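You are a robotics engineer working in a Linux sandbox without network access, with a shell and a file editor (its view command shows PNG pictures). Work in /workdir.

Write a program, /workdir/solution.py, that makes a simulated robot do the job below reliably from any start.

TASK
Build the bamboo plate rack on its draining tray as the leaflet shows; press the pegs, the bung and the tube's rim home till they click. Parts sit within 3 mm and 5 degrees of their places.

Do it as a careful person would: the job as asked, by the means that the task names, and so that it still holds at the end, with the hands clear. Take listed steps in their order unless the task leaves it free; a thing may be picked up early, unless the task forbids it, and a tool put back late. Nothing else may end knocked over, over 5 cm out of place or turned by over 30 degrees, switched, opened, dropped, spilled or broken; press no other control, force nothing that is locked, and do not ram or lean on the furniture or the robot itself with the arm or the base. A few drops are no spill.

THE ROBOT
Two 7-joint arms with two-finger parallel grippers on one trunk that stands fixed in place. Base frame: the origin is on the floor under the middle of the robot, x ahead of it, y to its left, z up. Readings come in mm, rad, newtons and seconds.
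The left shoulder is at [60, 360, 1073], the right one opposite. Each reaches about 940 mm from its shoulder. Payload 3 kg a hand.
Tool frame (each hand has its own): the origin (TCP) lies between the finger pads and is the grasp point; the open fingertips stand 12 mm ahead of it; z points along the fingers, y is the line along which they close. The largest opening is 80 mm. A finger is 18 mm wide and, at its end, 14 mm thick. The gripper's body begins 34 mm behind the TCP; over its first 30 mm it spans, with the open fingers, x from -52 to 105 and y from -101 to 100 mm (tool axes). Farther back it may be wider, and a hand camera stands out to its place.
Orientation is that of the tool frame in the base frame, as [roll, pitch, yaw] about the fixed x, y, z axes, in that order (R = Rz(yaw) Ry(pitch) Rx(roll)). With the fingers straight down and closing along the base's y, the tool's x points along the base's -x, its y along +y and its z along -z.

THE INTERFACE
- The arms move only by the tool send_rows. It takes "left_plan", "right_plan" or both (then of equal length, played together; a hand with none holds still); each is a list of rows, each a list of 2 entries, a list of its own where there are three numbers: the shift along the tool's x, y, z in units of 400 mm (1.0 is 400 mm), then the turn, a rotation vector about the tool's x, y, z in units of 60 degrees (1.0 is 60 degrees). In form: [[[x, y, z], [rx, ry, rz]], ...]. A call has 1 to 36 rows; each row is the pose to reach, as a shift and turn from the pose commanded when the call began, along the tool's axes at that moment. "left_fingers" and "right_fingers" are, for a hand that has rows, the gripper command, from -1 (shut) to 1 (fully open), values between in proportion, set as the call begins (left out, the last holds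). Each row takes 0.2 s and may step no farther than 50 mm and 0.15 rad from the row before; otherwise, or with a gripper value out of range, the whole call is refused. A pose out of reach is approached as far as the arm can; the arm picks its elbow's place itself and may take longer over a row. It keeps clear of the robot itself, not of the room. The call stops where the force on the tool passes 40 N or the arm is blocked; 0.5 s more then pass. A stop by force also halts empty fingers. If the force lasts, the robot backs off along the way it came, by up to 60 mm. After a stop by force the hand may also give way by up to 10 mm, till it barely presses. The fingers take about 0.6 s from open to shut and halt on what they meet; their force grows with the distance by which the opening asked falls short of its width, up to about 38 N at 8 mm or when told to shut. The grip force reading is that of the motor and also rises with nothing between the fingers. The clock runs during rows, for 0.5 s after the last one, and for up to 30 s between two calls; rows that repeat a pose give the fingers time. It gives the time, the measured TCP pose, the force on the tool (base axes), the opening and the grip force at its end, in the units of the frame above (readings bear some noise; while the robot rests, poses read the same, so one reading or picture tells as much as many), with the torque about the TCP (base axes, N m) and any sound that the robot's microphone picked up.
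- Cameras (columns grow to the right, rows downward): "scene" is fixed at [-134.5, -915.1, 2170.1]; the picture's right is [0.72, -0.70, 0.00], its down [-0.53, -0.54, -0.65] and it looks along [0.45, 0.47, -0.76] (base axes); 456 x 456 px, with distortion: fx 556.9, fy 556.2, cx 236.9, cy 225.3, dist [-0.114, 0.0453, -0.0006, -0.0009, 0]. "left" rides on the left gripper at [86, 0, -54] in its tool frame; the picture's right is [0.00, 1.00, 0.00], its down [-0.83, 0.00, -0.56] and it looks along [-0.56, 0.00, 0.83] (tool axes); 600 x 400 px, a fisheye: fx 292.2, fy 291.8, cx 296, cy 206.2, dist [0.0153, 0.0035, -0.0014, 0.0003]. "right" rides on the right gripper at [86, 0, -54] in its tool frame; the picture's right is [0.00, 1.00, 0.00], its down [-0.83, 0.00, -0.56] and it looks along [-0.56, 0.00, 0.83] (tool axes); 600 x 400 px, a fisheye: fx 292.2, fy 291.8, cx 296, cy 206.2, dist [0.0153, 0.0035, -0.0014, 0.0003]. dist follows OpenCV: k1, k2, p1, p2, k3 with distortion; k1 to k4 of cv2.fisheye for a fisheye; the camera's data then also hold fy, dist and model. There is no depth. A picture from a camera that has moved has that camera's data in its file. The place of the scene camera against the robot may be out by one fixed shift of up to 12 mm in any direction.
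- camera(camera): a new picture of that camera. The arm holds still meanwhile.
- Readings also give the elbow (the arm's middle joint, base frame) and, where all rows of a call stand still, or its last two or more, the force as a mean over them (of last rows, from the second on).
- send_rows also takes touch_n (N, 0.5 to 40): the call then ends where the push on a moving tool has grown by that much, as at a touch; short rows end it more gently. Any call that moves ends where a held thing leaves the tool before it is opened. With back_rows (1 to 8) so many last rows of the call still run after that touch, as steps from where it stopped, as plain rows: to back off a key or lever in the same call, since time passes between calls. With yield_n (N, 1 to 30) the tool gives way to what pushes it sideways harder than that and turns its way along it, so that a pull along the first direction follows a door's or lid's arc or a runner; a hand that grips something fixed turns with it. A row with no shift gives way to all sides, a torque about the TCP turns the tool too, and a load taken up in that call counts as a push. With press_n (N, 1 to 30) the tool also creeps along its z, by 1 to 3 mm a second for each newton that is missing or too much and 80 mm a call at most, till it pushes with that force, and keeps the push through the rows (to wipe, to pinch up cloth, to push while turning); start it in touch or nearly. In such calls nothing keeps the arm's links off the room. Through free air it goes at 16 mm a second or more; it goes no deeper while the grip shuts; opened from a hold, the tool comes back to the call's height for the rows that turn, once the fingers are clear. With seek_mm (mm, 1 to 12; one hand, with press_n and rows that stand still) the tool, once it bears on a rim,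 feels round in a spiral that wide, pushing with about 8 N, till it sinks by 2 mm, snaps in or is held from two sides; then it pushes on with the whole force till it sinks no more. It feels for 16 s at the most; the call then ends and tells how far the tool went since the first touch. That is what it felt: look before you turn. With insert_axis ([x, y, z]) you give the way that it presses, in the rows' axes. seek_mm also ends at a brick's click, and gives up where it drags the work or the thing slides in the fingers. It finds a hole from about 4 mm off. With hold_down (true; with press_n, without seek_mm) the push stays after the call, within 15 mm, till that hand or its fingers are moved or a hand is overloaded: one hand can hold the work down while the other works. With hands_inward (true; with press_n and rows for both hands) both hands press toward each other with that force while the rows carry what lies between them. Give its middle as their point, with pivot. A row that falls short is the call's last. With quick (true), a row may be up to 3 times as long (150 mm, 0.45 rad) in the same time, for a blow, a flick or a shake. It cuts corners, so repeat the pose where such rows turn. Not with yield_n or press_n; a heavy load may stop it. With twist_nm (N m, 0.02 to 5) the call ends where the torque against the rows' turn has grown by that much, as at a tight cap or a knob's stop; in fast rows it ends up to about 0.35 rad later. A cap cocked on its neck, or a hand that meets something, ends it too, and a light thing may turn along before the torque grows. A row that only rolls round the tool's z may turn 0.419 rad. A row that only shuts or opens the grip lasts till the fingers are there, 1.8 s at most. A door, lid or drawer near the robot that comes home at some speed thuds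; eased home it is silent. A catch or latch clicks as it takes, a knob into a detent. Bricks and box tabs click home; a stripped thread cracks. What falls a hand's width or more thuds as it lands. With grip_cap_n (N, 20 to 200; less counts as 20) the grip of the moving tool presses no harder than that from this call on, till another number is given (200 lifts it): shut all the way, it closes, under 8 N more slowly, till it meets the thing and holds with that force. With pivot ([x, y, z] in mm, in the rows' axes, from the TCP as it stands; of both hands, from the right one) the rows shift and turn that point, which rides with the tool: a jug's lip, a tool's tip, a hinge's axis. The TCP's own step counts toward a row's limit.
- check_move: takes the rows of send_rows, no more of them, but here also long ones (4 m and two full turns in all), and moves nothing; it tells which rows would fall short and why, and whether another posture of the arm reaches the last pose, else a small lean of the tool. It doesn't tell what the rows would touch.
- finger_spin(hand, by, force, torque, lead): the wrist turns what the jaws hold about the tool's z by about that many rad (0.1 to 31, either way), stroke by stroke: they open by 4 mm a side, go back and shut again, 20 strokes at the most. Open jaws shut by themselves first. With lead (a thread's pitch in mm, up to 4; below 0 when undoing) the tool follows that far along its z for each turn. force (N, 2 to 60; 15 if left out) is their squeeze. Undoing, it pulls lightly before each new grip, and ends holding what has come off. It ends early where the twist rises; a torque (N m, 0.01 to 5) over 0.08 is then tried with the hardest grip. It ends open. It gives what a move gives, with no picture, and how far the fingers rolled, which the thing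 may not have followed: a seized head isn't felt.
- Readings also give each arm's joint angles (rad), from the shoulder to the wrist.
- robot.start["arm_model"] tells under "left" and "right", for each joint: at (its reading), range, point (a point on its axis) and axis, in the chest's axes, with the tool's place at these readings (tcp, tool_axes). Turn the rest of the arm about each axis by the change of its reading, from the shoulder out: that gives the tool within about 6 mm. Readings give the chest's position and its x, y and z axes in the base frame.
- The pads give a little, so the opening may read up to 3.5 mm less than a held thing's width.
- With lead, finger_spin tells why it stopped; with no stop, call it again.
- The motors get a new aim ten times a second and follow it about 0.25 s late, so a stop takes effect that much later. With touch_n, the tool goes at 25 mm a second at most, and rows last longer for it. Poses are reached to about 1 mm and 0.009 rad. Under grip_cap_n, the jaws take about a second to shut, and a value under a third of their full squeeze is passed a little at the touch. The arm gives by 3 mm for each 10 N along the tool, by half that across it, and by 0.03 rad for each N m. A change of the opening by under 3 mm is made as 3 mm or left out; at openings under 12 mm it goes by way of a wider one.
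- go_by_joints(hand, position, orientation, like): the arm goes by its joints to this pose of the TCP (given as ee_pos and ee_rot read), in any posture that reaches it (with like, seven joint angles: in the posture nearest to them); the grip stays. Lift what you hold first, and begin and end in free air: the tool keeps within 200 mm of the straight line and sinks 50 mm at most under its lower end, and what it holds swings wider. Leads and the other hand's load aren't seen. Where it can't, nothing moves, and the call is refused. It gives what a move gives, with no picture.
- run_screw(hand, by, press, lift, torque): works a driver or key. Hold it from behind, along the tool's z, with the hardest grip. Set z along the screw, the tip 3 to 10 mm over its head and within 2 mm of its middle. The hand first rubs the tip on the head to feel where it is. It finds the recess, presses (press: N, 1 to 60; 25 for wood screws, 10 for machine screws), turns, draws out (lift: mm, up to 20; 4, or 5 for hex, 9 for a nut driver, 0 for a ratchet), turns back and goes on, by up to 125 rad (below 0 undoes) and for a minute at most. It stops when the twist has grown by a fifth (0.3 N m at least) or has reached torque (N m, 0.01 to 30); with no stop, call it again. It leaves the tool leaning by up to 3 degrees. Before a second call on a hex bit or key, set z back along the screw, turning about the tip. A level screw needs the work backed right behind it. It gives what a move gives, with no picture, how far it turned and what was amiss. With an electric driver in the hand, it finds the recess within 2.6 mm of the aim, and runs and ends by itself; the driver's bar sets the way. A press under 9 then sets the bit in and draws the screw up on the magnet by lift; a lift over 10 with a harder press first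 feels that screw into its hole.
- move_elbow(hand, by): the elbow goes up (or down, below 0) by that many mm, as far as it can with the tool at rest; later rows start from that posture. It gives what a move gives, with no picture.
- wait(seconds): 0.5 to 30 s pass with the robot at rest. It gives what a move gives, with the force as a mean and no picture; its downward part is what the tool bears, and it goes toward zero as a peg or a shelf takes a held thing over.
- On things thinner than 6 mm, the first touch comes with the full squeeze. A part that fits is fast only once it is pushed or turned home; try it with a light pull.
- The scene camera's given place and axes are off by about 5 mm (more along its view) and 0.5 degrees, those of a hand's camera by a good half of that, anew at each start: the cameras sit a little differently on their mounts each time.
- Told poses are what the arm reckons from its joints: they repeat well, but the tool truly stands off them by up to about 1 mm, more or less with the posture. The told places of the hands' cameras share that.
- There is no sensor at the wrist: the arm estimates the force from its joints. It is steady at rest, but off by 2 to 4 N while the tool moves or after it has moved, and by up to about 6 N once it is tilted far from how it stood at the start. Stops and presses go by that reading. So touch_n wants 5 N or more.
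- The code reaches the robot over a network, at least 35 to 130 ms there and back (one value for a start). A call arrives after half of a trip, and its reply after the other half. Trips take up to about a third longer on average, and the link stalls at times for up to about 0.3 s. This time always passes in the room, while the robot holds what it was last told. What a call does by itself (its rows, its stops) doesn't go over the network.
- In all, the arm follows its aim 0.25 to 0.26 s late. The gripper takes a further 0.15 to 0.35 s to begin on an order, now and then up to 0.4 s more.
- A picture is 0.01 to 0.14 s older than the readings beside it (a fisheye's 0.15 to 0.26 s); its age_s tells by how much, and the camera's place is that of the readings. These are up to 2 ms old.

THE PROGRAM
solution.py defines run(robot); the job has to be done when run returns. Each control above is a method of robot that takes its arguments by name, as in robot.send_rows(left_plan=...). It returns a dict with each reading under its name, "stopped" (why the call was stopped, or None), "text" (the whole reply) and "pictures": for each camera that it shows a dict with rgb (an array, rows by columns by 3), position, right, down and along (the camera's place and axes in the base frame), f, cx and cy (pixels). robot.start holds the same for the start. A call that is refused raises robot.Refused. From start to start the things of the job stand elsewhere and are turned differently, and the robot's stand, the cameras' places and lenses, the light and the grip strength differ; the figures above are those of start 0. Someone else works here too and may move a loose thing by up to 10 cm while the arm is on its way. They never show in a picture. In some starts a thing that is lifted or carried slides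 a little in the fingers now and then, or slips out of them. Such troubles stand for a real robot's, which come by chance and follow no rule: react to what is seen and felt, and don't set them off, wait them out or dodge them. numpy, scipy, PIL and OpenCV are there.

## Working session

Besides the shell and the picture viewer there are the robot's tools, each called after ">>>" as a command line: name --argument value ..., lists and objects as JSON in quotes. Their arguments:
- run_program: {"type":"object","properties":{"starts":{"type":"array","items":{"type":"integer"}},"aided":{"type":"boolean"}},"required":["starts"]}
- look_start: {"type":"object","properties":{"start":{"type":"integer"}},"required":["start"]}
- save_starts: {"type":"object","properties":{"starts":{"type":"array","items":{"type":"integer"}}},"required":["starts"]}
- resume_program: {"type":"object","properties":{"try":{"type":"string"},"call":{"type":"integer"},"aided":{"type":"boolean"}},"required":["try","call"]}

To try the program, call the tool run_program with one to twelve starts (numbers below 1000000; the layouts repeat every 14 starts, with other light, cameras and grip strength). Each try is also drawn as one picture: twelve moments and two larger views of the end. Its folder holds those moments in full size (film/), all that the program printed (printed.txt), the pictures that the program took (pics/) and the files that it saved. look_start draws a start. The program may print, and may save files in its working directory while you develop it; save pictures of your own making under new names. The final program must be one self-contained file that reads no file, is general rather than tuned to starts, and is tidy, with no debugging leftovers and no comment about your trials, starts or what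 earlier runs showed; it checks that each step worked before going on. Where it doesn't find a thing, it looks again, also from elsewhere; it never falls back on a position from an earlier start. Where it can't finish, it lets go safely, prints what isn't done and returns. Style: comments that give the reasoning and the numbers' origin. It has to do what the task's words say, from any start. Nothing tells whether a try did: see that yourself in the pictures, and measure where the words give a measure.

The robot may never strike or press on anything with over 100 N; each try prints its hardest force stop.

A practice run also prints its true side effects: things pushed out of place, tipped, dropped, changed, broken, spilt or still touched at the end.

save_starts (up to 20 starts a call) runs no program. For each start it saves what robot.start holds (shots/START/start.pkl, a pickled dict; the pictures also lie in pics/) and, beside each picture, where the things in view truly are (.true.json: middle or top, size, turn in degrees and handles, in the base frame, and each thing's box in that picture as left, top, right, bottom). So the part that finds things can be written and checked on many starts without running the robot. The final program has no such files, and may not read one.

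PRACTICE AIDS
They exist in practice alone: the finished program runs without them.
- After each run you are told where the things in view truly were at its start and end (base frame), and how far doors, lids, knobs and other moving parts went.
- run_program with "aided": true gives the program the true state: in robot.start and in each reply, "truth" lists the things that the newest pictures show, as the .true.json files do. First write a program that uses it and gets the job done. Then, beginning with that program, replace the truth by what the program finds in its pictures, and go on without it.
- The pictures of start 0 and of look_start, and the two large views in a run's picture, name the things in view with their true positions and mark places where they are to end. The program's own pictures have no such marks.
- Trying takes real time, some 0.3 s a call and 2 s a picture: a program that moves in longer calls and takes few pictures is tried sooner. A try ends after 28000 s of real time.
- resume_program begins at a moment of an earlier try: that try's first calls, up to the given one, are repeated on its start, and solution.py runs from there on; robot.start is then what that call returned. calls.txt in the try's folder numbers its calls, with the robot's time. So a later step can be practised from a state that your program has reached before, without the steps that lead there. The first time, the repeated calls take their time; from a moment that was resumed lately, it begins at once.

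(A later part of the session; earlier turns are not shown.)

```bash
cd /workdir && cat src/c_search.py src/c_trace.py; cat tmp/log.py tmp/resume.py; cat lg st
```

```text
# ----------------------------------------------------------------------------
# Searching: top views made from the pictures give rough places, which the edge fit then checks.
# ----------------------------------------------------------------------------

CELL = 2.0
AREA = ((440.0, 1100.0), (-760.0, 760.0))  # x and y of all that the arms could reach on the table


def ramp(values, zero, one):
    return np.clip((values - zero) / (one - zero), 0, 1)


def colour_masks(picture):
    """How much each pixel is of each colour (0 to 1), and whether it shows the scene at all."""
    if picture.masks is None:
        rows, columns = np.indices(picture.rgb.shape[:2])[:, ::4, ::4]
        pixels = np.stack([columns, rows], axis=-1).reshape(-1, 2).astype(float)
        rays = picture.rays(pixels)
        free = picture.shows(pixels) & np.isinf(cast(picture.eye, rays, solids_of([picture.hand]))[0])
        free = ndimage.binary_erosion(free.reshape(rows.shape), border_value=1)
        # The table is the least red of what lies in the middle of the work area.
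        ground = picture.eye + rays * ((TABLE_Z - picture.eye[2]) / np.minimum(rays[:, 2:], -1e-3))
        central = (np.abs(ground[:, 0] - 760) < 220) & (np.abs(ground[:, 1]) < 600)
        looks = cv2.GaussianBlur(picture.looks, (0, 0), 3)[::4, ::4][free & central.reshape(rows.shape)]
        table = np.median(looks[looks[:, 1] < np.percentile(looks[:, 1], 35)], axis=0)
        bright, red, yellow = (picture.looks - table).transpose(2, 0, 1)
        warm = ramp(red, 0.15, 0.32) * ramp(red + yellow, 0.25, 0.45)
        orange = ramp(red, 0.62, 0.8) * ramp(bright, -0.7, -0.4)
        pale = ramp(red - yellow, 0.12, 0.28) * ramp(red + yellow, 0.4, 0.25)
        picture.masks = dict(wood=warm * (1 - orange), orange=orange, grey=pale, white=pale * ramp(bright, 0.25, 0.6),
                             green=ramp(red, 0.17, 0.09),
                             seen=cv2.resize(free.astype(np.float32), picture.rgb.shape[1::-1]))
    return picture.masks


def top_view(pictures, colour, height, area):
    """A colour's share on the level at this height, over all pictures; 0.5 where none shows it."""
    xs, ys = np.meshgrid(*(np.arange(low, high, CELL) for low, high in area), indexing="ij")
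    points = np.stack([xs, ys, np.full_like(xs, TABLE_Z + height)], axis=-1)
    total, weights = np.full(xs.shape, 0.5e-4), np.full(xs.shape, 1e-4)
    for picture in pictures:
        masks, pixels = colour_masks(picture), picture.project(points)
        # Steep views count most: they show the least of a thing's sides.
        steepness = np.maximum(unit(picture.eye - points)[..., 2], 0)
        weight = (sample(masks["seen"], pixels) > 0.99) * picture.shows(pixels) * steepness ** 4
        total += weight * sample(masks[colour].astype(np.float32), pixels)
        weights += weight
    return (total / weights).astype(np.float32)


def match(view, within, around, yaw):
    """Score each place by the colour's share in the points within less that in the points around."""
    size = int(np.ceil(np.linalg.norm(around, axis=1).max() / CELL)) + 1
    kernel, turn = np.zeros((2 * size + 1,) * 2, np.float32), pose_of(yaw=yaw)[:2, :2]
    for points, sign in ((within, 1), (around, -1)):
        cells = np.round(points @ turn.T / CELL).astype(int) + size
        np.add.at(kernel, (cells[:, 0], cells[:, 1]), sign / len(points))
    return cv2.filter2D(view, -1, kernel, borderType=cv2.BORDER_REPLICATE)


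def best_places(view, within, around, yaws, area, count):
    """The best few (score, x, y, yaw), at least 16 mm apart."""
    best, best_yaw = np.full(view.shape, -np.inf), np.zeros(view.shape)
    for yaw in yaws:
        score = match(view, within, around, yaw)
        best_yaw[score > best] = yaw
        best = np.maximum(best, score)
    peaks = np.argwhere(best == ndimage.maximum_filter(best, 17))
    peaks = sorted(peaks, key=lambda cell: -best[tuple(cell)])[:count]
    return [(best[i, j], area[0][0] + i * CELL, area[1][0] + j * CELL, best_yaw[i, j]) for i, j in peaks]


def flat_grid(half_x, half_y):
    return np.stack(np.meshgrid(np.arange(-half_x, half_x + 1), np.arange(-half_y, half_y + 1)), -1).reshape(-1, 2)


def outline_points(thing):
    """Points just inside and just outside a thing's outline as seen from above."""
    grid = flat_grid(*np.ceil([thing.shape.radius + 14] * 2))
    heights = {apply(thing.pose, solid.centre)[2].round(1) for solid in thing.shape.solids}
    distance = np.min([distance_to(thing, np.c_[grid, np.full(len(grid), z)]) for z in heights], axis=0)
    return grid[(distance < -0.9) & (distance > -14)], grid[(distance > 3) & (distance < 11)]


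def find_table(pictures):
    """The outline of the table top: the rectangle round all green patches over 60 mm wide."""
    cells = np.argwhere(ndimage.binary_opening(top_view(pictures, "green", 0, AREA) > 0.6, np.ones((30, 30))))
    return cv2.boxPoints(cv2.minAreaRect(np.float32(cells * CELL + np.array(AREA)[:, 0])))


def inside(outline, points):
    """How far each point lies inside a convex outline."""
    normals = unit(np.roll(outline, -1, axis=0) - outline)[:, ::-1] * [1, -1]
    normals *= np.sign((outline.mean(axis=0) - outline[0]) @ normals[0])
    return (points[..., :2] @ normals.T - np.sum(outline * normals, axis=1)).min(axis=-1)


def find_leaflet(pictures):
    """The leaflet stands behind the work: a long white edge with green in front of it."""
    area = ((820.0, 1180.0), AREA[1])
    band = flat_grid(5, 225)
    ends = np.vstack([flat_grid(5, 8) + [8, sign * 240] for sign in (-1, 1)] * 12)
    view = top_view(pictures, "white", 6, area)
    places = best_places(view, band + [14, 0], np.vstack([band - [8, 0], ends]), np.arange(-30, 31, 2), area, 1)
    score, x, y, yaw = places[0]
    return Thing("leaflet", pose_of((x, y, TABLE_Z), yaw)) if score > 0.35 else None


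# For each kind: its colour, the height of the cut that is matched, and the angle after which that cut repeats.
SEARCH = {"tray": ("grey", 11.0, 180), "tube": ("wood", 100.0, 0), "holder": ("wood", 13.0, 180),
          "rail": ("wood", 19.0, 180), "foot": ("wood", 14.0, 180), "bung": ("orange", 16.0, 0),
          "rim": ("white", 10.5, 180), "sieve": ("grey", 7.0, 0)}


def nearest_pictures(pictures, thing, count=3):
    showing = [picture for picture in pictures for pixel in [picture.project(thing.middle)]
               if picture.shows(pixel, margin=10) and sample(colour_masks(picture)["seen"], [[pixel]]) > 0.99]
    return sorted(showing, key=lambda picture: np.linalg.norm(picture.eye - thing.middle))[:count]


def footprint(thing):
    return cv2.convexHull(np.float32(thing.points[:, :2]))[:, 0]


def overlaps(thing, scene, depth=3.0):
    """Whether a thing on the table would lie that deep in another one; hollow things count as filled."""
    standing = [other for other in scene if other.points[:, 2].min() < TABLE_Z + 1]
    return (clearance(np.vstack([thing.points, thing.middle]), 0, scene) < -depth
            or any(inside(footprint(other), thing.middle) > 0 for other in standing))


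def search(pictures, thing, scene, table=None, candidates=6):
    """Move a thing, with what sits in it, to where the pictures show it standing on the table; tells whether they do."""
    colour, height, period = SEARCH[thing.kind]
    others = [other for other in scene if thing not in other.lineage()]
    within, around = outline_points(Thing(thing.kind, np.eye(4)))
    view = top_view(pictures, colour, height, AREA)
    if thing.kind == "tube":  # only the tube is wood both low down and this high up
        view = np.minimum(view, top_view(pictures, colour, 50.0, AREA))
    yaws = np.arange(0, max(period, 1), np.clip(150 / thing.shape.radius, 2, 6))
    before, found = thing.pose, []
    for score, x, y, yaw in best_places(view, within, around, yaws, AREA, 60):
        # The holder looks the same from both ends, so it is taken to be turned as little as possible.
        yaw = yaw_of(before) + wrapped(yaw - yaw_of(before), 180)
        for turn in (0, 180) if thing.kind == "tray" else (0,):
            thing.pose = pose_of((x, y, TABLE_Z), yaw + turn)
            views = nearest_pictures(pictures, thing)
            if (score < 0.15 or len(found) >= candidates or not views or overlaps(thing, others)
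                    or table is not None and inside(table, thing.middle) < -10):
                continue
            # The cameras may not be calibrated yet, so each picture is given some play for the check.
            play = [Unknown(view.sway, 1.5, 0.4, np.eye(4)) for view in views]
            fit(views, [lying_flat(thing)] + play, scene, reaches=(12, 6, 3))
            share, total = agreement(views, thing, scene, within=1.5, plain_only=thing.kind != "tray")
            found.append((share * (total > 8), thing.pose))
            for unknown in play:
                unknown.undo()
    share, pose = max(found, key=lambda entry: entry[0], default=(0, None))
    note("search", thing.kind, [entry[0] for entry in found])
    thing.pose = pose if share > 0.45 else before
    return share > 0.45


# ----------------------------------------------------------------------------
# Tracing a part that has fallen, however it lies. What the known things don't explain in
# several pictures outlines it in space; the edge fit then tells which way up it is.
# ----------------------------------------------------------------------------

COLOURS = {"bung": "orange", "rim": "white", "sieve": "grey"}  # all else is wood
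MAY_LOOK = {"wood": (WOOD, BROWN, HOLE, ORANGE), "orange": (ORANGE,), "white": (WHITE, STEEL), "grey": (WHITE, STEEL)}
RANDOM = np.random.default_rng(0)


def evidence(picture, colour, scene, table):
    """At half size: up to 1 where a part of this colour shows, -1 where none can be; and the known things' distance."""
    masks = colour_masks(picture)
    rows, columns = np.indices(picture.rgb.shape[:2])[:, ::2, ::2]
    rays = picture.rays(np.stack([columns, rows], axis=-1).astype(float))
    distance, look = (values.reshape(rows.shape) for values in cast(picture.eye, rays.reshape(-1, 3), solids_of(scene)))
    ground = picture.eye + rays * ((TABLE_Z - picture.eye[2]) / np.minimum(rays[..., 2:], -1e-3))
    look[(look == TABLE) & (inside(table, ground) < 8)] = UNKNOWN
    explained = ndimage.binary_dilation(np.isin(MATERIAL[look], MAY_LOOK[colour] + (UNKNOWN,)), iterations=2)
    # On its own colour, a part shows only by shading where the known surface should be even.
    depth = np.minimum(distance, 2000.0)
    even = ((ndimage.maximum_filter(look, 5) == ndimage.minimum_filter(look, 5)) & (look != UNKNOWN)
            & (ndimage.maximum_filter(np.abs(ndimage.laplace(depth)), 3) < 2))
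    shading = ramp(ndimage.morphological_gradient(picture.looks[::2, ::2, 0], 3), 0.06, 0.2) * even
    share = masks[colour][::2, ::2]
    score = np.where(explained, np.maximum(share, shading) * (1 + shading), 2 * share) - 1
    return score.astype(np.float32), depth.astype(np.float32)


class Trace:
    """The evidence for a part in each cell of the space over an area, up to 150 mm high."""

    def __init__(self, pictures, kind, scene, table, area):
        self.kind, self.shape = kind, SHAPES[kind]
        limits = np.array([*area, (TABLE_Z, TABLE_Z + 150)])
        self.corner, self.cell = limits[:, 0], np.cbrt(np.prod(np.diff(limits)) / 1e6)  # a million cells
        axes = [np.arange(low + self.cell / 2, high, self.cell, dtype=np.float32) for low, high in limits]
        self.points = np.stack(np.meshgrid(*axes, indexing="ij"), axis=-1)
        total, count = np.zeros((2, *self.points.shape[:3]), np.float32)
        for picture in pictures:
            score, depth = evidence(picture, COLOURS.get(kind, "wood"), scene, table)
            for index, points in enumerate(self.points):
                pixels = picture.project(points)
                shown = (picture.shows(pixels) & (sample(picture.masks["seen"], pixels) > 0.99)
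                         & (np.linalg.norm(points - picture.eye, axis=-1) < sample(depth, pixels / 2) + 3))
                total[index] += shown * sample(score, pixels / 2)
                count[index] += shown
        self.grid = total / np.maximum(count, 3)
        body = RANDOM.uniform(self.shape.low, self.shape.high, (4000, 3))
        depth = distance_to(Thing(kind, np.eye(4)), body)
        self.body = body[(-3 < depth) & (depth < -0.5)][:200] - self.shape.middle

    def scores(self, middles, turns):
        points = self.body @ turns.as_matrix().transpose(0, 2, 1) + middles[:, None]
        cells = np.floor((points - self.corner) / self.cell).astype(int) + 1
        cells = np.clip(cells, 0, np.add(self.grid.shape, 1))
        return np.pad(self.grid, 1, constant_values=-1)[tuple(cells.transpose(2, 0, 1))].mean(axis=1)

    def take_best(self, count=3000):
        """The best score and pose, by breeding from the best of many; that place is then struck out."""
        blurred = ndimage.uniform_filter(np.maximum(self.grid, 0) ** 3, max(2, int(8 / self.cell))).ravel().clip(1e-9)
        middles = self.points.reshape(-1, 3)[RANDOM.choice(blurred.size, count, p=blurred / blurred.sum(dtype=float))]
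        # Most things come to rest standing or lying, a few leaning.
        pitches = RANDOM.choice([0, 90], count) + RANDOM.choice([0, 30], count, p=[0.7, 0.3]) * RANDOM.normal(size=count)
        turns = Rotation.from_euler("ZY", np.c_[RANDOM.uniform(0, 360, count), pitches], degrees=True)
        scores = self.scores(middles, turns)
        for spread in np.geomspace(0.3 * self.shape.radius + 2, 1.0, 12):
            best = np.argsort(-scores)[:count // 15]
            parents = np.resize(best, count)
            sizes = spread * RANDOM.random((count, 1)) * (np.arange(count) >= len(best))[:, None]
            middles = middles[parents] + sizes * RANDOM.normal(size=(count, 3))
            turns = Rotation.from_rotvec(sizes / self.shape.radius * RANDOM.normal(size=(count, 3))) * turns[parents]
            scores = self.scores(middles, turns)
        best = scores.argmax()
        pose = from_twist(np.r_[middles[best], turns[best].as_rotvec()]) @ pose_of(-self.shape.middle)
        near = np.linalg.norm(self.points - middles[best], axis=-1) < self.shape.radius + 5
        self.grid[near] = np.minimum(self.grid[near], np.where(distance_to(Thing(self.kind, pose), self.points[near]) < 5, 0, 1))
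        return scores[best], pose


def alike_poses(kind, pose):
    """The poses that fill much the same space: a bar's rolls, either end up, and the turns of the rim's bar."""
    shape = SHAPES[kind]
    axis = pose[:3, :3] @ AXES[kind]
    axis *= np.copysign(1, axis[2])
    heading, slope = np.degrees(np.arctan2(axis[1], axis[0])), np.degrees(np.arcsin(min(axis[2], 1)))
    if kind in BARS:
        turns = [pose_of(pitch=-slope, roll=roll) for roll in range(0, 360, 30)]
    else:
        turns = [pose_of(pitch=90 - slope + flip) @ pose_of(yaw=yaw)
                 for flip in ((0,) if kind in ("tube", "sieve") else (0, 180))
                 for yaw in (range(0, 180, 30) if kind == "rim" else (0,))]
    return [pose_of(apply(pose, shape.middle), heading) @ turn @ pose_of(-shape.middle) for turn in turns]


def squared(thing):
    """The thing's pose, turned the least way to stand or lie level."""
    up = thing.pose[2, :3]
    sides = np.vstack([np.eye(3), -np.eye(3)] if thing.kind in BARS else [UP, -UP, unit(up * [1, 1, 0])])
    side = thing.pose[:3, :3] @ sides[(sides @ up).argmax()]
    turn = Rotation.align_vectors([UP], [side])[0].as_rotvec()
    return turned(thing.pose, from_twist(np.r_[0, 0, 0, turn]), thing.middle)


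def locate(pictures, part, scene, table, centre):
    """Move a part to where the pictures show it within 180 mm of centre; tells whether they do."""
    def free():
        return [Unknown(part, 4.0, 8.0, pose_of(part.middle))] + [swaying(picture) for picture in pictures]

    def level():
        return [lying_flat(part, 4.0, 8.0)] + [swaying(picture) for picture in pictures]

    others, before = [thing for thing in scene if part not in thing.lineage()], part.pose
    trace = Trace(pictures, part.kind, others, table, centre[:2, None] + np.array(both(180.0)))
    for _ in range(3):
        score, pose = trace.take_best()
        note("   trace", part.kind, score, apply(pose, part.shape.middle), pose[:3, :3] @ AXES[part.kind])
        if score < 0.05:
            break
        guesses = [Guess(alike, free, (9, 5, 3), 0) for alike in alike_poses(part.kind, pose)]
        best_fit(pictures, part, scene, guesses, plain_only=False)
        # Where it fits as well lying level on the table or the tray's floor, that gives its height better.
        guesses = [Guess(rested(part.kind, squared(part), TABLE_Z + floor), level, (4, 3), 0) for floor in (0, TRAY_FLOOR)]
        if best_fit(pictures, part, scene, guesses + [Guess(part.pose, free, (3,), 0.06)], plain_only=False) > 0.45:
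            return True
    part.pose = before
    return False


# ---- development logging (not part of the final program) ----
import pickle, traceback
np.set_printoptions(precision=2, suppress=True, linewidth=200, legacy='1.25')
_log = open("log.txt", "w"); _shots = []; _job = []
def _fmt(w):
    if isinstance(w, (tuple, list)): return "(" + " ".join(_fmt(x) for x in w) + ")"
    if isinstance(w, (float, np.floating)): return "%.2f" % w
    if isinstance(w, Thing): return w.kind
    if isinstance(w, Picture): return "pic%d" % w.number
    return str(w)
def _state():
    job = _job[0]
    return [(t.kind, t.pose, job.scene.index(t.parent) if t.parent in job.scene else (t.parent.side if isinstance(t.parent, Arm) else None)) for t in job.scene]
def note(*words):
    print(" ".join(_fmt(w) for w in words), file=_log, flush=True)
    for w in words:
        if isinstance(w, Picture):
            _shots.append(dict(what=words[0], kind=_fmt(words[1]), number=w.number, tool=w.tool, gap=w.gap_, mount=w.mount.local.copy(), sway=w.sway.local.copy(), scene=_state(),
                               mounts={a.side: a.mount.local.copy() for a in _job[0].arms}, table=_job[0].table, working=getattr(_job[0].working, 'side', None),
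                               columns={_job[0].scene.index(t): c for t, c in _job[0].columns.items() if t in _job[0].scene}))
_call, _count = Link.call, [0]
def _logged(self, name, **a):
    try: r = _call(self, name, **a)
    except Exception as e:
        print("   REFUSED", name, e, file=_log, flush=True); raise
    _count[0] += 1
    if name != "camera":
        side = a.get("hand") or ("left" if "left_plan" in a else "right")
        extra = {k: v for k, v in a.items() if "plan" not in k and k not in ("insert_axis", "position", "orientation", "like")}
        keys = ("mean force", "allow a turn", "time", "_ee_", "_ft_", "_finger_gap", "_grasp_force", "_joint", "_elbow", "chest")
        text = " | ".join(l for l in r["text"].splitlines() if not any(k in l.split(":")[0] for k in keys))
        text = text.replace("the force on the tool changed by as much as was asked; the commanded pose now lies on the row's line, as far along as the tool got", "TOUCH")
        text = text.replace("it sank and bears again, or is held from two sides; the commanded pose is now the measured one", "SANK").replace("tool went since the first touch", "went")
        extra = {k.replace(side + "_", ""): (round(v, 2) if isinstance(v, float) else v) for k, v in extra.items()}
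        print("   #%d t%.1f %s %s n%d %s p%s F%s q3=%.2f gap%.1f %s" % (_count[0], r["time"], name[:4], side[0], len(a.get(side + "_plan", [])), extra or "",
              np.round(r[side + "_ee_pos"], 1), np.round(r[side + "_ft_force"], 1), r[side + "_joint angles"][2], r[side + "_finger_gap"], text), file=_log, flush=True)
    return r
Link.call = _logged
_picture = Arm.picture
def _numbered(self):
    p = _picture(self); p.number = _count[0]; p.gap_ = self.gap; return p
Arm.picture = _numbered
_init = Job.__init__
def _keep(self, robot):
    _init(self, robot); _job.append(self)
Job.__init__ = _keep
_run = run
def run(robot):
    try: _run(robot)
    except Exception:
        traceback.print_exc(file=_log); print("CRASH", traceback.format_exc()[-300:])
    finally:
        _log.flush(); pickle.dump(_shots, open("shots.pkl", "wb"))


def restore(robot, folder, number):
    """development only: the job's state as it was at a logged picture"""
    start = pickle.load(open("/workdir/shots/0/start.pkl", "rb"))
    robot.start.setdefault("arm_model", start["arm_model"])
    job = Job(robot)
    shots = [s for s in pickle.load(open(f"/workdir/runs/{folder}/shots.pkl", "rb")) if s["number"] <= number]
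    arms = {arm.side: arm for arm in job.arms}
    last = shots[-1]
    job.scene = [Thing(k, pose) for k, pose, _ in last["scene"]]
    for t, (k, pose, par) in zip(job.scene, last["scene"]):
        if par is not None: t.attach(arms[par] if isinstance(par, str) else job.scene[par])
    job.tray = job.scene[0]
    if "mounts" in last:
        for arm in job.arms: arm.mount.local = last["mounts"][arm.side]
        job.columns = {job.scene[i]: c for i, c in last["columns"].items()}; job.table = last["table"]; job.working = arms.get(last["working"])
    else:
        arm = min(job.arms, key=lambda a: np.linalg.norm(a.tool - last["tool"])); arm.mount.local = last["mount"]; job.working = arm
        job.table = np.float32([[520, -600], [1000, -600], [1000, 600], [520, 600]])[:, None]
    _count[0] = number
    return job
#!/bin/sh
# compact log of a run
grep -v '^   #.*gap[0-9.]* $' /workdir/runs/$1*/log.txt | sed 's/^[^:]*log.txt://; s/stopped in row/row/; s/ ([a-z]* hand)//; s/  */ /g; s/\[ /[/g' | cut -c1-${2:-210}
#!/usr/bin/env python3
"""one line per run: taps per part, troubles"""
import sys,glob,re
for a in sys.argv[1:]:
  for f in sorted(glob.glob(f'/workdir/runs/{a}*/log.txt')):
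    out=[];cur=None
    for l in open(f):
        w=l.split()
        if not w: continue
        if w[0]=='plan': cur=[w[1][:2]+w[2][0].upper()+('' if l.strip().endswith('True') else '>rest')]; out.append(cur)
        elif cur is None: 
            if w[0] in('TROUBLE','pull'): out.append([l.strip()[:60]])
        elif w[0]=='tap': cur.append('%.1f'%float(w[2]))
        elif w[0]=='pressed' and w[4]!='0': cur.append('!%s'%w[2])
        elif w[0]=='poked': cur.append('poke'+w[1])
        elif w[0]=='down': cur.append('down'+w[2])
        elif w[0]=='placed': cur.append('(%.1f %s)'%(float(w[2]),w[-2]))
        elif w[0]=='held' and abs(float(re.sub(r'[\[\](]',' ',l).split()[5]))>3.5: cur.append('SLID'+re.sub(r'[\[\](]',' ',l).split()[5])
        elif w[0]=='TROUBLE': cur.append('<'+' '.join(w[1:])+'>')
        elif w[0]=='found': cur.append('{'+re.sub(r'\s+',' ',' '.join(w[1:]))+'}')
        elif w[0]=='pull': cur.append('PULL')
        elif w[0]=='Traceback': cur.append('CRASH')
    print(f.split('/')[-2],' | '.join(' '.join(c) for c in out))
```

```bash
cd /workdir && grep -n -B14 -A3 "something is in the way" runs/027_start5/log.txt | cut -c1-260 | head -90
```

```text
168-   fits tray ((0.90 473.91))
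169-refit tray True ([ 0.96 -1.    0.  ] [ 0.    0.   -0.16]) pic107
170-   trace rail 1.00 [855.54 128.02 752.31] [ 0.12 -0.99  0.02]
171-   fits rail ((0.94 1040.61) (0.89 1203.38) (0.65 666.08) (0.66 653.86) (0.41 558.62) (0.78 592.41) (0.78 590.79) (0.44 584.40) (0.80 581.62) (0.79 581.15) (0.47 644.05) (0.94 1040.35))
172-   fits rail ((0.94 1040.28) (0.86 1051.66) (0.95 1040.94))
173-found rail ((rail True)) [855.36 126.72 751.01] [0. 0. 1.] pic107
174-plan rail left 1.30 [96.74 40.   -0.  ] [-96.93  40.    -0.  ] [-75.     0.    20.98] [667.01  84.51 764.51] [-0.  0.  1.] True
175-   #108 t249.9 send l n20 {'fingers': 0.05} p[681.3 141.8 890. ] F[-1.3 -0.6 -3.4] q3=-0.15 gap42.1 
176-   #109 t254.5 send l n20 {'fingers': 0.05} p[846.7 201.  848.1] F[ 0.4 -1.7  1.3] q3=-0.14 gap42.1 
177-   #110 t255.9 send l n4 {'fingers': 0.05} p[846.9 201.3 806. ] F[ 0.7 -1.1  0.7] q3=-0.13 gap42.1 
178-   fits rail ((0.80 295.39) (0.80 295.39))
179-refit rail True ([-1.22 -0.58  0.  ] [ 0.   -0.    0.03]) pic111
180-   #112 t257.0 send l n2  p[845.8 202.4 793. ] F[ 1.7 -0.3  1.1] q3=-0.12 gap42.1 
181-   #113 t259.4 send l n9 {'touch_n': 10} p[846.1 202.  766.1] F[-0.5 -2.3  7.1] q3=-0.11 gap42.4 
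182:TROUBLE something is in the way of the fingers
183-   #114 t260.8 send l n4  p[845.4 202.  806.2] F[ 1.5 -1.1  0.6] q3=-0.12 gap42.1 
184-   #115 t265.6 send l n20 {'fingers': 1.0} p[694.2 206.7 890.8] F[-0.5 -0.9 -2.5] q3=-0.19 gap80.1 
185-   #116 t270.3 send l n20 {'fingers': 1.0} p[864.7 131.7 905.9] F[ 3.3  0.2 -2.8] q3=0.09 gap80.1 
--
194-   fits tray ((0.88 543.23))
195-refit tray True ([-0.01  0.17  0.  ] [0.   0.   0.08]) pic124
196-   trace rail 1.00 [855.37 128.77 751.62] [-0.12  0.99 -0.  ]
197-   fits rail ((0.93 1190.63) (0.72 1292.87) (0.73 747.04) (0.68 639.86) (0.49 609.70) (0.47 615.67) (0.78 574.89) (0.46 620.22) (0.48 604.80) (0.80 605.95) (0.50 763.74) (0.92 1191.30))
198-   fits rail ((0.92 1153.65) (0.85 1165.98) (0.93 1190.51))
199-found rail ((rail True)) [855.5  126.62 751.01] [0. 0. 1.] pic124
200-plan rail left 1.60 [96.73 40.   -0.  ] [-96.85  40.    -0.  ] [-75.     0.    20.98] [667.13  84.46 764.51] [-0.  0.  1.] True
201-   #125 t287.9 send l n20 {'fingers': 0.05} p[683.7 151.  889.9] F[-1.2 -3.5 -2.4] q3=-0.21 gap42.1 
202-   #126 t292.4 send l n20 {'fingers': 0.05} p[847.3 200.8 848.1] F[ 1.7 -0.6 -0.1] q3=-0.18 gap42.1 
203-   #127 t293.9 send l n4 {'fingers': 0.05} p[846.8 201.2 805.9] F[ 0.7 -2.3 -0.3] q3=-0.17 gap42.1 
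204-   fits rail ((0.84 294.76))
205-refit rail True ([-1.21 -0.66 -0.  ] [ 0.   -0.    0.04]) pic128
206-   #129 t295.0 send l n2  p[846.4 202.4 793.5] F[1.7 0.  0.7] q3=-0.16 gap42.1 
207-   #130 t297.7 send l n9 {'touch_n': 10} p[846.1 202.9 765.8] F[1.6 1.2 3.7] q3=-0.15 gap42.1 stopped in row 9 (left hand): TOUCH
208:TROUBLE something is in the way of the fingers
209-   #131 t299.1 send l n4  p[846.  202.3 810.8] F[-0.6 -1.3  0.8] q3=-0.15 gap42.1 
210-   #132 t303.9 send l n20 {'fingers': 1.0} p[692.6 209.7 889.2] F[-3.4 -0.5 -3.3] q3=-0.21 gap80.1 
211-   #133 t308.5 send l n20 {'fingers': 1.0} p[863.8 128.6 908.2] F[ 1.5  3.3 -1.6] q3=0.08 gap80.1 
--
220-   fits tray ((0.87 535.55))
221-refit tray True ([0.11 0.22 0.  ] [ 0.    0.   -0.01]) pic141
222-   trace rail 0.99 [855.71 126.37 751.4 ] [ 0.12 -0.99  0.  ]
223-   fits rail ((0.93 1192.25) (0.78 1137.49) (0.72 749.42) (0.68 653.66) (0.47 607.77) (0.42 597.93) (0.77 576.22) (0.45 620.24) (0.48 605.37) (0.79 607.71) (0.45 658.19) (0.92 1193.01))
224-   fits rail ((0.92 1138.43) (0.86 1152.07) (0.93 1192.07))
225-found rail ((rail True)) [855.55 126.54 751.01] [0. 0. 1.] pic141
226-plan rail left 1.71 [96.74 34.   -0.  ] [-96.86  34.    -0.  ] [-60.     0.    20.98] [667.34  84.33 764.51] [-0.  0.  1.] True
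227-   #142 t326.5 send l n20 {'fingers': 0.05} p[693.  142.2 890.1] F[ 0.  -1.4 -4.5] q3=-0.18 gap42.1 
228-   #143 t331.2 send l n20 {'fingers': 0.05} p[848.6 186.9 847.8] F[ 2.2 -1.  -0.5] q3=-0.21 gap42.1 
229-   #144 t332.6 send l n4 {'fingers': 0.05} p[848.3 186.2 806.3] F[ 0.6 -0.2  1. ] q3=-0.19 gap42.1 
230-   fits rail ((0.84 287.92))
231-refit rail True ([-1.14 -0.67  0.  ] [ 0.  0. -0.]) pic145
232-   #146 t333.8 send l n2  p[847.6 186.7 792.3] F[ 0.4 -0.1 -0.2] q3=-0.18 gap42.1 
233-   #147 t336.3 send l n8 {'touch_n': 10} p[847.8 187.  767.5] F[0.7 0.6 2.4] q3=-0.17 gap42.1 stopped in row 8 (left hand): TOUCH
234:TROUBLE something is in the way of the fingers
235-   #148 t337.7 send l n4  p[847.6 187.1 811.6] F[ 1.7  1.5 -0.1] q3=-0.17 gap42.1 
236-   #149 t342.6 send l n20 {'fingers': 1.0} p[702.9 200.1 889.6] F[-0.8 -0.6 -3.5] q3=-0.20 gap80.1 
237-   #150 t347.4 send l n20 {'fingers': 1.0} p[864.4 130.  907.4] F[ 2.9  2.4 -1.9] q3=0.08 gap80.1 
--
246-   fits tray ((0.90 544.78))
247-refit tray True ([-0.03 -0.22  0.  ] [ 0.    0.   -0.05]) pic158
248-   trace rail 1.00 [856.51 126.55 750.79] [-0.12  0.99 -0.  ]
249-   fits rail ((0.92 1189.58) (0.71 1297.92) (0.71 746.20) (0.71 731.77) (0.44 604.58) (0.46 596.42) (0.75 573.52) (0.33 619.94) (0.47 603.56) (0.77 605.39) (0.45 660.91) (0.92 1189.99))
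250-   fits rail ((0.91 1148.57) (0.85 1146.18) (0.92 1189.03))
251-found rail ((rail True)) [855.62 126.63 751.01] [0. 0. 1.] pic158
252-plan rail left 1.60 [96.73 40.   -0.  ] [-96.91  40.    -0.  ] [-75.     0.    20.98] [667.16  84.41 764.51] [-0.  0.  1.] True
253-   #159 t365.2 send l n20 {'fingers': 0.05} p[684.5 151.1 889.9] F[-0.1 -0.4 -4.8] q3=-0.19 gap42.1 
254-   #160 t369.9 send l n20 {'fingers': 0.05} p[847.4 201.  847.8] F[1.3 1.2 0.4] q3=-0.18 gap42.1 
255-   #161 t371.3 send l n4 {'fingers': 0.05} p[846.3 201.2 805.9] F[1.  1.  2.8] q3=-0.16 gap42.1 
256-   fits rail ((0.86 295.43))
257-refit rail True ([-1.16 -0.84 -0.  ] [0.   0.   0.02]) pic162
258-   #163 t372.4 send l n2  p[845.4 202.4 793.2] F[ 2.1 -0.7  0.2] q3=-0.15 gap42.1 
259-   #164 t375.1 send l n9 {'touch_n': 10} p[845.9 202.7 766.2] F[1.2 1.4 2.9] q3=-0.14 gap42.1 stopped in row 9 (left hand): TOUCH
260:TROUBLE something is in the way of the fingers
261-   #165 t376.4 send l n4  p[845.8 202.  811.3] F[ 0.8 -2.   0.7] q3=-0.15 gap42.1 
262-   #166 t381.2 send l n20 {'fingers': 1.0} p[694.4 208.3 889.6] F[-2.1 -0.6 -3.6] q3=-0.20 gap80.1 
263-   #167 t386.6 send l n20 {'fingers': 1.0} p[864.  130.2 905.7] F[ 3.   0.8 -1.7] q3=0.08 gap80.1 
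```

```bash
cd /workdir && cat v.py dev.py | head -120; ./py v.py 027_start5 111 128
```

```text
from dev import *
a=sys.argv[1:]; ns=[int(x) for x in a[1:]]
view(a[0],ns,scale=1.5 if len(ns)<=4 else 1.0,cols=2 if len(ns)<=4 else 3)
import glob,os,json,sys
exec(''.join(open(f).read() for f in sorted(glob.glob('/workdir/src/*.py'))))
import geo
from geo import montage
np.set_printoptions(precision=2,suppress=True,linewidth=170)
MOUNTS={'left':Mount(),'right':Mount()}
CAM=np.eye(4); CAM[:3,:3]=Rotation.from_matrix(np.array([[0,1,0],[-.8272,0,-.5619],[-.5619,0,.8272]]).T).as_matrix(); CAM[:3,3]=[86,0,-54]
def pic(png,gap=80):
    d=geo.load(png); side='left' if 'left' in png else 'right'
    p=Picture(d,np.eye(4),gap,MOUNTS[side]); p.tool=p.told@inverse(CAM); p.hand.pose=p.tool; p.name=png; return p
def draw(p,things,others=(),scale=2,crop=None,reach=3,gain=1.0):
    im=cv2.resize(np.clip(p.rgb[:,:,::-1]*gain,0,255).astype(np.uint8),None,fx=scale,fy=scale,interpolation=cv2.INTER_CUBIC); allp=[]
    for t in things:
        e=find_edges(p,expected_edges(p,t,[o for o in list(things)+list(others) if o is not t]),reach)
        for q,n,o,f,pl in zip(e['pixels'],e['normals'],e['offset'],e['found'],e['plain']):
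            c=(0,255,0) if f and abs(o)<0.7 else (0,255,255) if f and abs(o)<1.3 else (0,0,255) if pl else (255,0,255)
            x=(q+.5)*scale-.5; cv2.circle(im,(int(x[0]*16),int(x[1]*16)),int(16*max(1,scale/3)),c,-1,cv2.LINE_AA,4); allp.append(x)
    if crop and allp:
        a=np.array(allp); lo=np.maximum(a.min(0)-crop,0).astype(int); hi=(a.max(0)+crop).astype(int); im=im[lo[1]:hi[1],lo[0]:hi[0]]
    return np.ascontiguousarray(im[::-1,::-1])
def show(t): return '%s %s yaw %.2f lean %.2f'%(t.kind,t.pose[:3,3],yaw_of(t.pose),lean_of(t.pose))
def fitdims(ps,make,x0,others=(),pose=None,prior=2.0,iters=4,reach=3):
    """least squares over free shape numbers; make(x) -> Thing with the same sample layout"""
    x=np.array(x0,float)
    for it in range(iters):
        t=make(x); rows=[];res=[];W=[]
        for p in ps:
            e=find_edges(p,expected_edges(p,t,list(others)),reach if it else reach+2); f=e['found']
            if not f.any(): continue
            eye=apply(inverse(t.pose),p.eye); P0,_=t.shape.edges_from(eye)
            from scipy.spatial import cKDTree
            J=[]
            for k in range(len(x)):
                y=x.copy(); y[k]+=1e-3; t2=make(y); P1,_=t2.shape.edges_from(apply(inverse(t2.pose),p.eye))
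                idx=cKDTree(P1).query(e['points'][f])[1]
                d=(p.project(apply(t2.pose,P1[idx]))-e['pixels'][f])/1e-3
                J.append(np.sum(d*e['normals'][f],1))
            J=np.array(J).T; ok=np.abs(J).max(1)<30
            rows.append(J[ok]); res.append(e['offset'][f][ok]); W.append(e['weight'][f][ok])
        J=np.vstack(rows); r=np.concatenate(res); w=np.concatenate(W); dx=np.zeros(len(x))
        for sc in (2,1,0.7,0.7):
            ww=w/(1+((r-J@dx)/sc)**2)**2
            A=J.T@(J*ww[:,None])+np.eye(len(x))/prior**2
            dx=np.linalg.solve(A,J.T@(ww*r)+(np.array(x0)-x)/prior**2)
        x+=dx
    return x,np.sqrt(np.diag(np.linalg.inv(A)))*0.5
import pickle
def shots(run):
    out=[]
    files=sorted(glob.glob(f'/workdir/runs/{run}*/shots.pkl')); folder=os.path.dirname(files[0])
    cams=[int(l.split()[0]) for l in open(folder+'/calls.txt') if l.strip().endswith('camera')]
    pngs=sorted([f for f in glob.glob(folder+'/pics/*.png') if '/000_' not in f],key=lambda f:int(os.path.basename(f).split('_')[0]))
    names=dict(zip(cams,pngs))
    for s in pickle.load(open(files[0],'rb')):
        f=names[s['number']]
        m=Mount(); m.local=s['mount']; p=Picture(geo.load(f),s['tool'],s['gap'],m); p.sway.local=s['sway']; p.name=f
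        scene=[Thing(k,pose) for k,pose,_ in s['scene']]
        for t,(k,pose,par) in zip(scene,s['scene']):
            t.held=isinstance(par,str)
            if isinstance(par,int): t.attach(scene[par])
        p.scene=scene; p.what=s['what']; p.kind=s['kind']; p.number=s['number']; out.append(p)
    return out
def view(run,numbers,scale=1.5,cols=2,gain=1.3):
    ps={p.number:p for p in shots(run)}; ims=[]
    for n in numbers:
        p=ps[n]; im=draw(p,[t for t in p.scene if t.kind!='leaflet'],scale=scale,gain=gain)
        cv2.putText(im,f'{n} {p.what} {p.kind}',(5,22),0,0.7,(0,0,255),2); ims.append(im)
    montage(ims,cols)
class FakeLink:
    def __init__(s):
        st=pickle.load(open('/workdir/shots/0/start.pkl','rb'))
        class R: start=st
        s.robot=R; s.reply=dict(st)
def fake_arms():
    l=FakeLink(); return [Arm(l,'left'),Arm(l,'right')]
def scene_of(run,index=-1):
    s=pickle.load(open(sorted(glob.glob(f'/workdir/runs/{run}*/shots.pkl'))[0],'rb'))[index]
    scene=[Thing(k,pose) for k,pose,_ in s['scene']]
    for t,(k,pose,par) in zip(scene,s['scene']):
        if isinstance(par,int): t.attach(scene[par])
    return scene
def note(*w):
    if VERBOSE[0]:
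        def f(x):
            if isinstance(x,(tuple,list)): return '('+' '.join(f(y) for y in x)+')'
            return '%.2f'%x if isinstance(x,(float,np.floating)) else str(x)
        print(*[f(x) for x in w])
VERBOSE=[True]
def table_of(run):
    s=pickle.load(open(sorted(glob.glob(f'/workdir/runs/{run}*/shots.pkl'))[0],'rb'))[-1]
    return cv2.boxPoints(cv2.minAreaRect(np.float32(s['table']).reshape(-1,2)))
```

View /workdir/tmp/a.png

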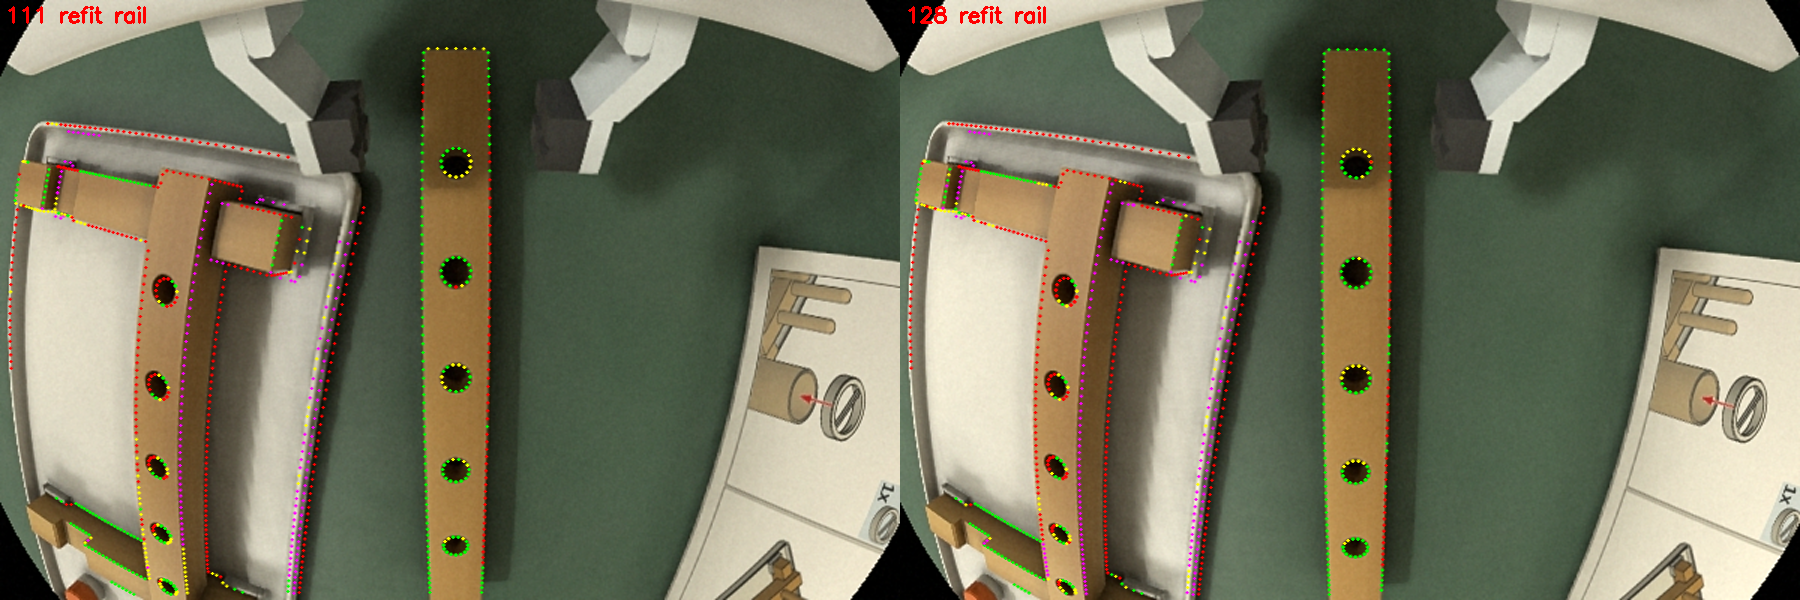

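```bash
cd /workdir && sed -n 140,167p runs/027_start5/log.txt | cut -c1-220; sed -n 272,300p runs/027_start5/log.txt | cut -c1-220
```

```text
   #89 t204.0 send l n4  p[742.9  74.9 813. ] F[-0.2 -0.4 -2.4] q3=-0.01 gap41.9 
   fits tray ((0.97 114.47))
refit tray True ([0.47 0.22 0.  ] [-0.    0.   -0.05]) pic90
placed rail 1.05 ([-0.19 -0.14 -0.17] [ 0.06  0.18 -0.36]) 0.84 pic90
plan rail left 2.07 [99.51 39.74 -7.81] [-96.76  40.    -0.  ] [-75.     0.    20.98] [668.    85.25 764.51] [-0.  0.  1.] True
   #91 t209.6 send l n20 {'fingers': 0.05} p[764.2 171.5 891. ] F[-0.9 -1.1 -2.8] q3=-0.17 gap41.9 
   #92 t213.6 send l n17 {'fingers': 0.05} p[876.9 214.2 807.7] F[ 1.8 -0.5  1.1] q3=-0.13 gap41.9 
   fits rail ((0.92 494.72))
refit rail True ([-1.03 -1.71  0.  ] [-0.   -0.   -0.02]) pic93
   #94 t214.8 send l n2  p[875.  213.8 794.8] F[ 1.3 -1.8  0.7] q3=-0.12 gap41.9 
   #95 t217.2 send l n9 {'touch_n': 10} p[875.1 214.5 762.4] F[ 3.3 -0.3  1.4] q3=-0.11 gap41.9 
   #96 t219.2 send l n5 {'fingers': -1.0} p[875.4 214.6 762.7] F[ 3.2 -0.8  4.2] q3=-0.11 gap21.8 
gripped 21.80 ([ 0.15 -0.78 -0.79] [ 0.14 -0.21 -0.06])
   view (0.30 0.17) 24.01 61.37
   view (0.30 0.16) 24.01 11.66
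   #97 t222.8 send l n20  p[826.1 190.4 812.9] F[-0.6 -1.4  0.3] q3=-0.10 gap0.0 stopped in row 10 (left hand): the held thing left the tool; the commanded pose is now the measured one
SLIPPED rail [809.22 116.96 752.31]
TROUBLE the rail slipped out of the fingers
   #98 t224.1 send l n4  p[826.6 190.9 858. ] F[ 1.4 -0.8  1.3] q3=-0.10 gap0.0 
   #99 t228.8 send l n20 {'fingers': 1.0} p[720.5 179.4 890.5] F[-1.8 -0.6 -3.1] q3=-0.12 gap80.1 
   #100 t233.2 send l n19 {'fingers': 1.0} p[819.2 117.3 910.5] F[ 4.  1. -2.] q3=0.13 gap80.1 
round view pic101
   #102 t235.6 send l n8 {'fingers': 1.0} p[739.2 237.2 910. ] F[ 3.3  2.7 -2.5] q3=0.03 gap80.1 
round view pic103
   #104 t237.9 send l n8 {'fingers': 1.0} p[648.9 116.8 910. ] F[ 3.8  1.8 -1.5] q3=-0.12 gap80.1 
round view pic105
   #106 t240.2 send l n8 {'fingers': 1.0} p[739.2  -3.6 909.8] F[ 4.3  1.5 -0.6] q3=0.04 gap80.1 
round view pic107
   fits tray ((0.87 544.72))
refit tray True ([0.09 0.07 0.  ] [0.   0.   0.02]) pic175
   trace rail 1.00 [856.5  126.85 750.88] [-0.12  0.99  0.  ]
   fits rail ((0.91 1189.12) (0.92 1189.11) (0.43 655.76) (0.77 606.34) (0.52 603.99) (0.44 592.47) (0.81 713.19) (0.43 596.49) (0.48 605.12) (0.71 736.62) (0.70 747.38) (0.71 1315.80))
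   fits rail ((0.92 1147.14) (0.83 1157.95) (0.91 1188.68))
found rail ((rail True)) [855.51 126.61 751.01] [-0. -0.  1.] pic175
plan rail left 2.67 [96.74 34.   -0.  ] [-96.89  34.    -0.  ] [45.    0.   20.98] [667.21  84.3  764.52] [ 0. -0.  1.] True
   #176 t405.2 send l n20 {'fingers': 0.05} p[690.3 136.8 890.3] F[-2.5 -0.1 -4.2] q3=-0.20 gap42.1 
   #177 t409.8 send l n20 {'fingers': 0.05} p[851.1 171.3 849.1] F[ 0.9 -0.4  2. ] q3=-0.21 gap42.1 
   #178 t411.2 send l n4 {'fingers': 0.05} p[850.  171.  805.3] F[ 1.6 -0.7  0.4] q3=-0.20 gap42.1 
   fits rail ((0.82 285.91))
refit rail True ([1.26 0.65 0.  ] [-0.    0.    0.02]) pic179
   #180 t412.5 send l n2  p[849.2 172.  792.6] F[ 0.2 -1.3  0.5] q3=-0.19 gap42.1 
   #181 t414.7 send l n8 {'touch_n': 10} p[849.4 173.1 761.1] F[-0.1 -1.7  2.6] q3=-0.18 gap41.9 
   #182 t417.3 send l n5 {'fingers': -1.0} p[849.5 173.2 761.1] F[-0.4 -1.2  1.9] q3=-0.18 gap21.6 
gripped 21.60 ([-0.53 -0.16 -0.5 ] [ 0.06 -0.2  -0.04])
   view (0.28 0.17) 23.80 39.03
   view (0.28 0.17) 24.01 90.65
   #183 t423.1 send l n20  p[679.  124.6 821.6] F[-1.7 -1.  -4.3] q3=-0.20 gap21.6 
   #184 t426.9 send l n16  p[692.5  35.1 812.6] F[ 0.8  1.8 -3.9] q3=-0.17 gap21.6 
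   fits tray ((0.99 125.84))
refit tray True ([-1.56  0.87 -0.  ] [ 0.   -0.    0.11]) pic185
   fits rail ((0.73 171.00) (0.60 174.00) (0.74 173.00) (0.40 185.00) (0.59 169.00) (0.70 171.00) (0.74 171.00) (0.68 173.00) (0.30 196.00) (0.47 170.00) (0.66 182.00) (0.72 176.00) (0.56 179.00) (0.28 203.68) (0.51 173.
held rail 0.73 ([-1.2  -0.8  -1.17] [0.02 0.25 0.42]) pic185
sight rail ([-0.15 -0.03 -0.09] [0.02 0.07 0.07]) ([-0.14 -0.01 -0.  ] [ 0. -0. -0.]) (0.70 171.00) (0.99 127.84) pic185
   #186 t429.4 send l n3  p[662.9  39.1 813.1] F[-0.3  0.9 -6.8] q3=-0.20 gap21.6 
   #187 t431.6 send l n8 {'touch_n': 12} p[663.   39.4 791.3] F[ 0.8  1.9 -4.9] q3=-0.19 gap21.6 
   #188 t436.1 send l n20 {'touch_n': 7} p[663.2  38.9 775.2] F[-0.5  0.4 -3.2] q3=-0.19 gap21.6 stopped in row 20 (left hand): TOUCH
tap rail 0.69 [0. 0.] [ 0.11 -0.09]
```

```bash
cd /workdir && grep -n "fell short" runs/027_start11/log.txt | head -3; n=$(grep -n "fell short" runs/027_start11/log.txt | head -1 | cut -d: -f1); sed -n "$((n-16)),$((n+22))p" runs/027_start11/log.txt | cut -c1-250; ls runs/027_start11; tail -5 runs/027_start11/calls.txt
```

```text
680:TROUBLE the arm fell short of its way
682:TROUBLE the arm fell short of its way
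684:TROUBLE the arm fell short of its way
held bung 0.88 ([-1.02 -1.51 -0.61] [ 0.05 -0.02  0.01]) pic401
   #402 t810.4 send l n3  p[663.9 323.7 769.4] F[ 0.9 -0.8  1.7] q3=0.27 gap20.4 
   #403 t813.2 send l n14 {'touch_n': 6} p[665.3 324.4 755.2] F[ 0.6 -0.2  2.6] q3=0.26 gap20.0 stopped in row 11 (left hand): TOUCH
down bung -0.55 ([ 1.19 -3.16  1.29] [-11.37  -3.61   0.19])
   #404 t815.1 send l n5 {'fingers': -0.05} p[664.1 323.8 755. ] F[ 0.8 -0.3  1.8] q3=0.26 gap38.1 
   #405 t816.5 send l n4  p[664.1 323.7 800. ] F[ 0.8 -0.2  0.6] q3=0.28 gap38.1 
plan bung left 2.17 [ 30. -30.   0.] [-120.   48.    0.] [ 1.95 -5.68 16.  ] [660. 320. 750.] [ 0. -0.  1.] False
   #406 t822.2 send l n20 {'fingers': -0.05} p[656.7 318.1 801.4] F[-0.6  0.   1.4] q3=0.74 gap38.1 
   #407 t824.7 send l n9 {'fingers': -0.05} p[654.9 316.6 801.1] F[-0.8 -0.5  0.3] q3=0.29 gap38.1 
   fits bung ((0.96 47.52))
refit bung True ([ 0.44  0.15 -0.66] [-0.01  0.04 -0.  ]) pic408
   #409 t825.9 send l n2  p[655.1 317.6 788.7] F[-0.2 -0.3  1.4] q3=0.21 gap38.1 
   #410 t828.3 send l n9 {'touch_n': 10} p[655.1 317.2 756.4] F[-0.6  0.4  0.3] q3=0.03 gap38.1 
   #411 t830.4 send l n5 {'fingers': -1.0} p[655.1 317.2 756.4] F[-0.6  0.4  0.3] q3=0.03 gap20.0 
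gripped 20.00 ([ 0.31 -0.45 -0.06] [-0.04  0.21 -0.24])
   #412 t833.2 send l n20  p[653.4 318.2 780.2] F[-0.4 -0.4  1.5] q3=0.18 gap20.0 left hand out of reach, approached as far as the arm can: row 10 (row 10: joint 5, 6 at its end (1 is at the shoulder); short by 3.0 mm and 0.14 rad)
TROUBLE the arm fell short of its way
   #413 t846.1 send l n20  p[651.6 317.5 779.7] F[-0.5 -0.5  1.5] q3=0.20 gap20.0 left hand out of reach, approached as far as the arm can: row 3 (row 3: joint 5, 6 at its end (1 is at the shoulder); short by 2.0 mm and 0.105 rad)
TROUBLE the arm fell short of its way
   #414 t859.5 send l n20  p[650.4 317.8 779.1] F[-0.9 -0.4  0.5] q3=0.21 gap20.0 left hand out of reach, approached as far as the arm can: row 3 (row 3: joint 5, 6 at its end (1 is at the shoulder); short by 1.0 mm and 0.105 rad)
TROUBLE the arm fell short of its way
   #415 t872.5 send l n18  p[648.5 317.7 799. ] F[-0.8 -0.3  0.5] q3=0.23 gap20.0 left hand out of reach, approached as far as the arm can: row 3 (row 3: joint 5, 6 at its end (1 is at the shoulder); short by 18.0 mm and 0.122 rad)
TROUBLE the arm fell short of its way
   #416 t885.5 send l n14  p[647.5 318.6 797.8] F[-1.  -0.5  0.6] q3=0.23 gap20.0 left hand out of reach, approached as far as the arm can: row 3 (row 3: joint 5, 6 at its end (1 is at the shoulder); short by 15.0 mm and 0.122 rad)
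TROUBLE the arm fell short of its way
calls.txt
film
film.png
log.txt
pics
printed.txt
shots.pkl
solution.py
412 833.2 s send_rows
413 846.1 s send_rows
414 859.5 s send_rows
415 872.5 s send_rows
416 885.5 s send_rows
```

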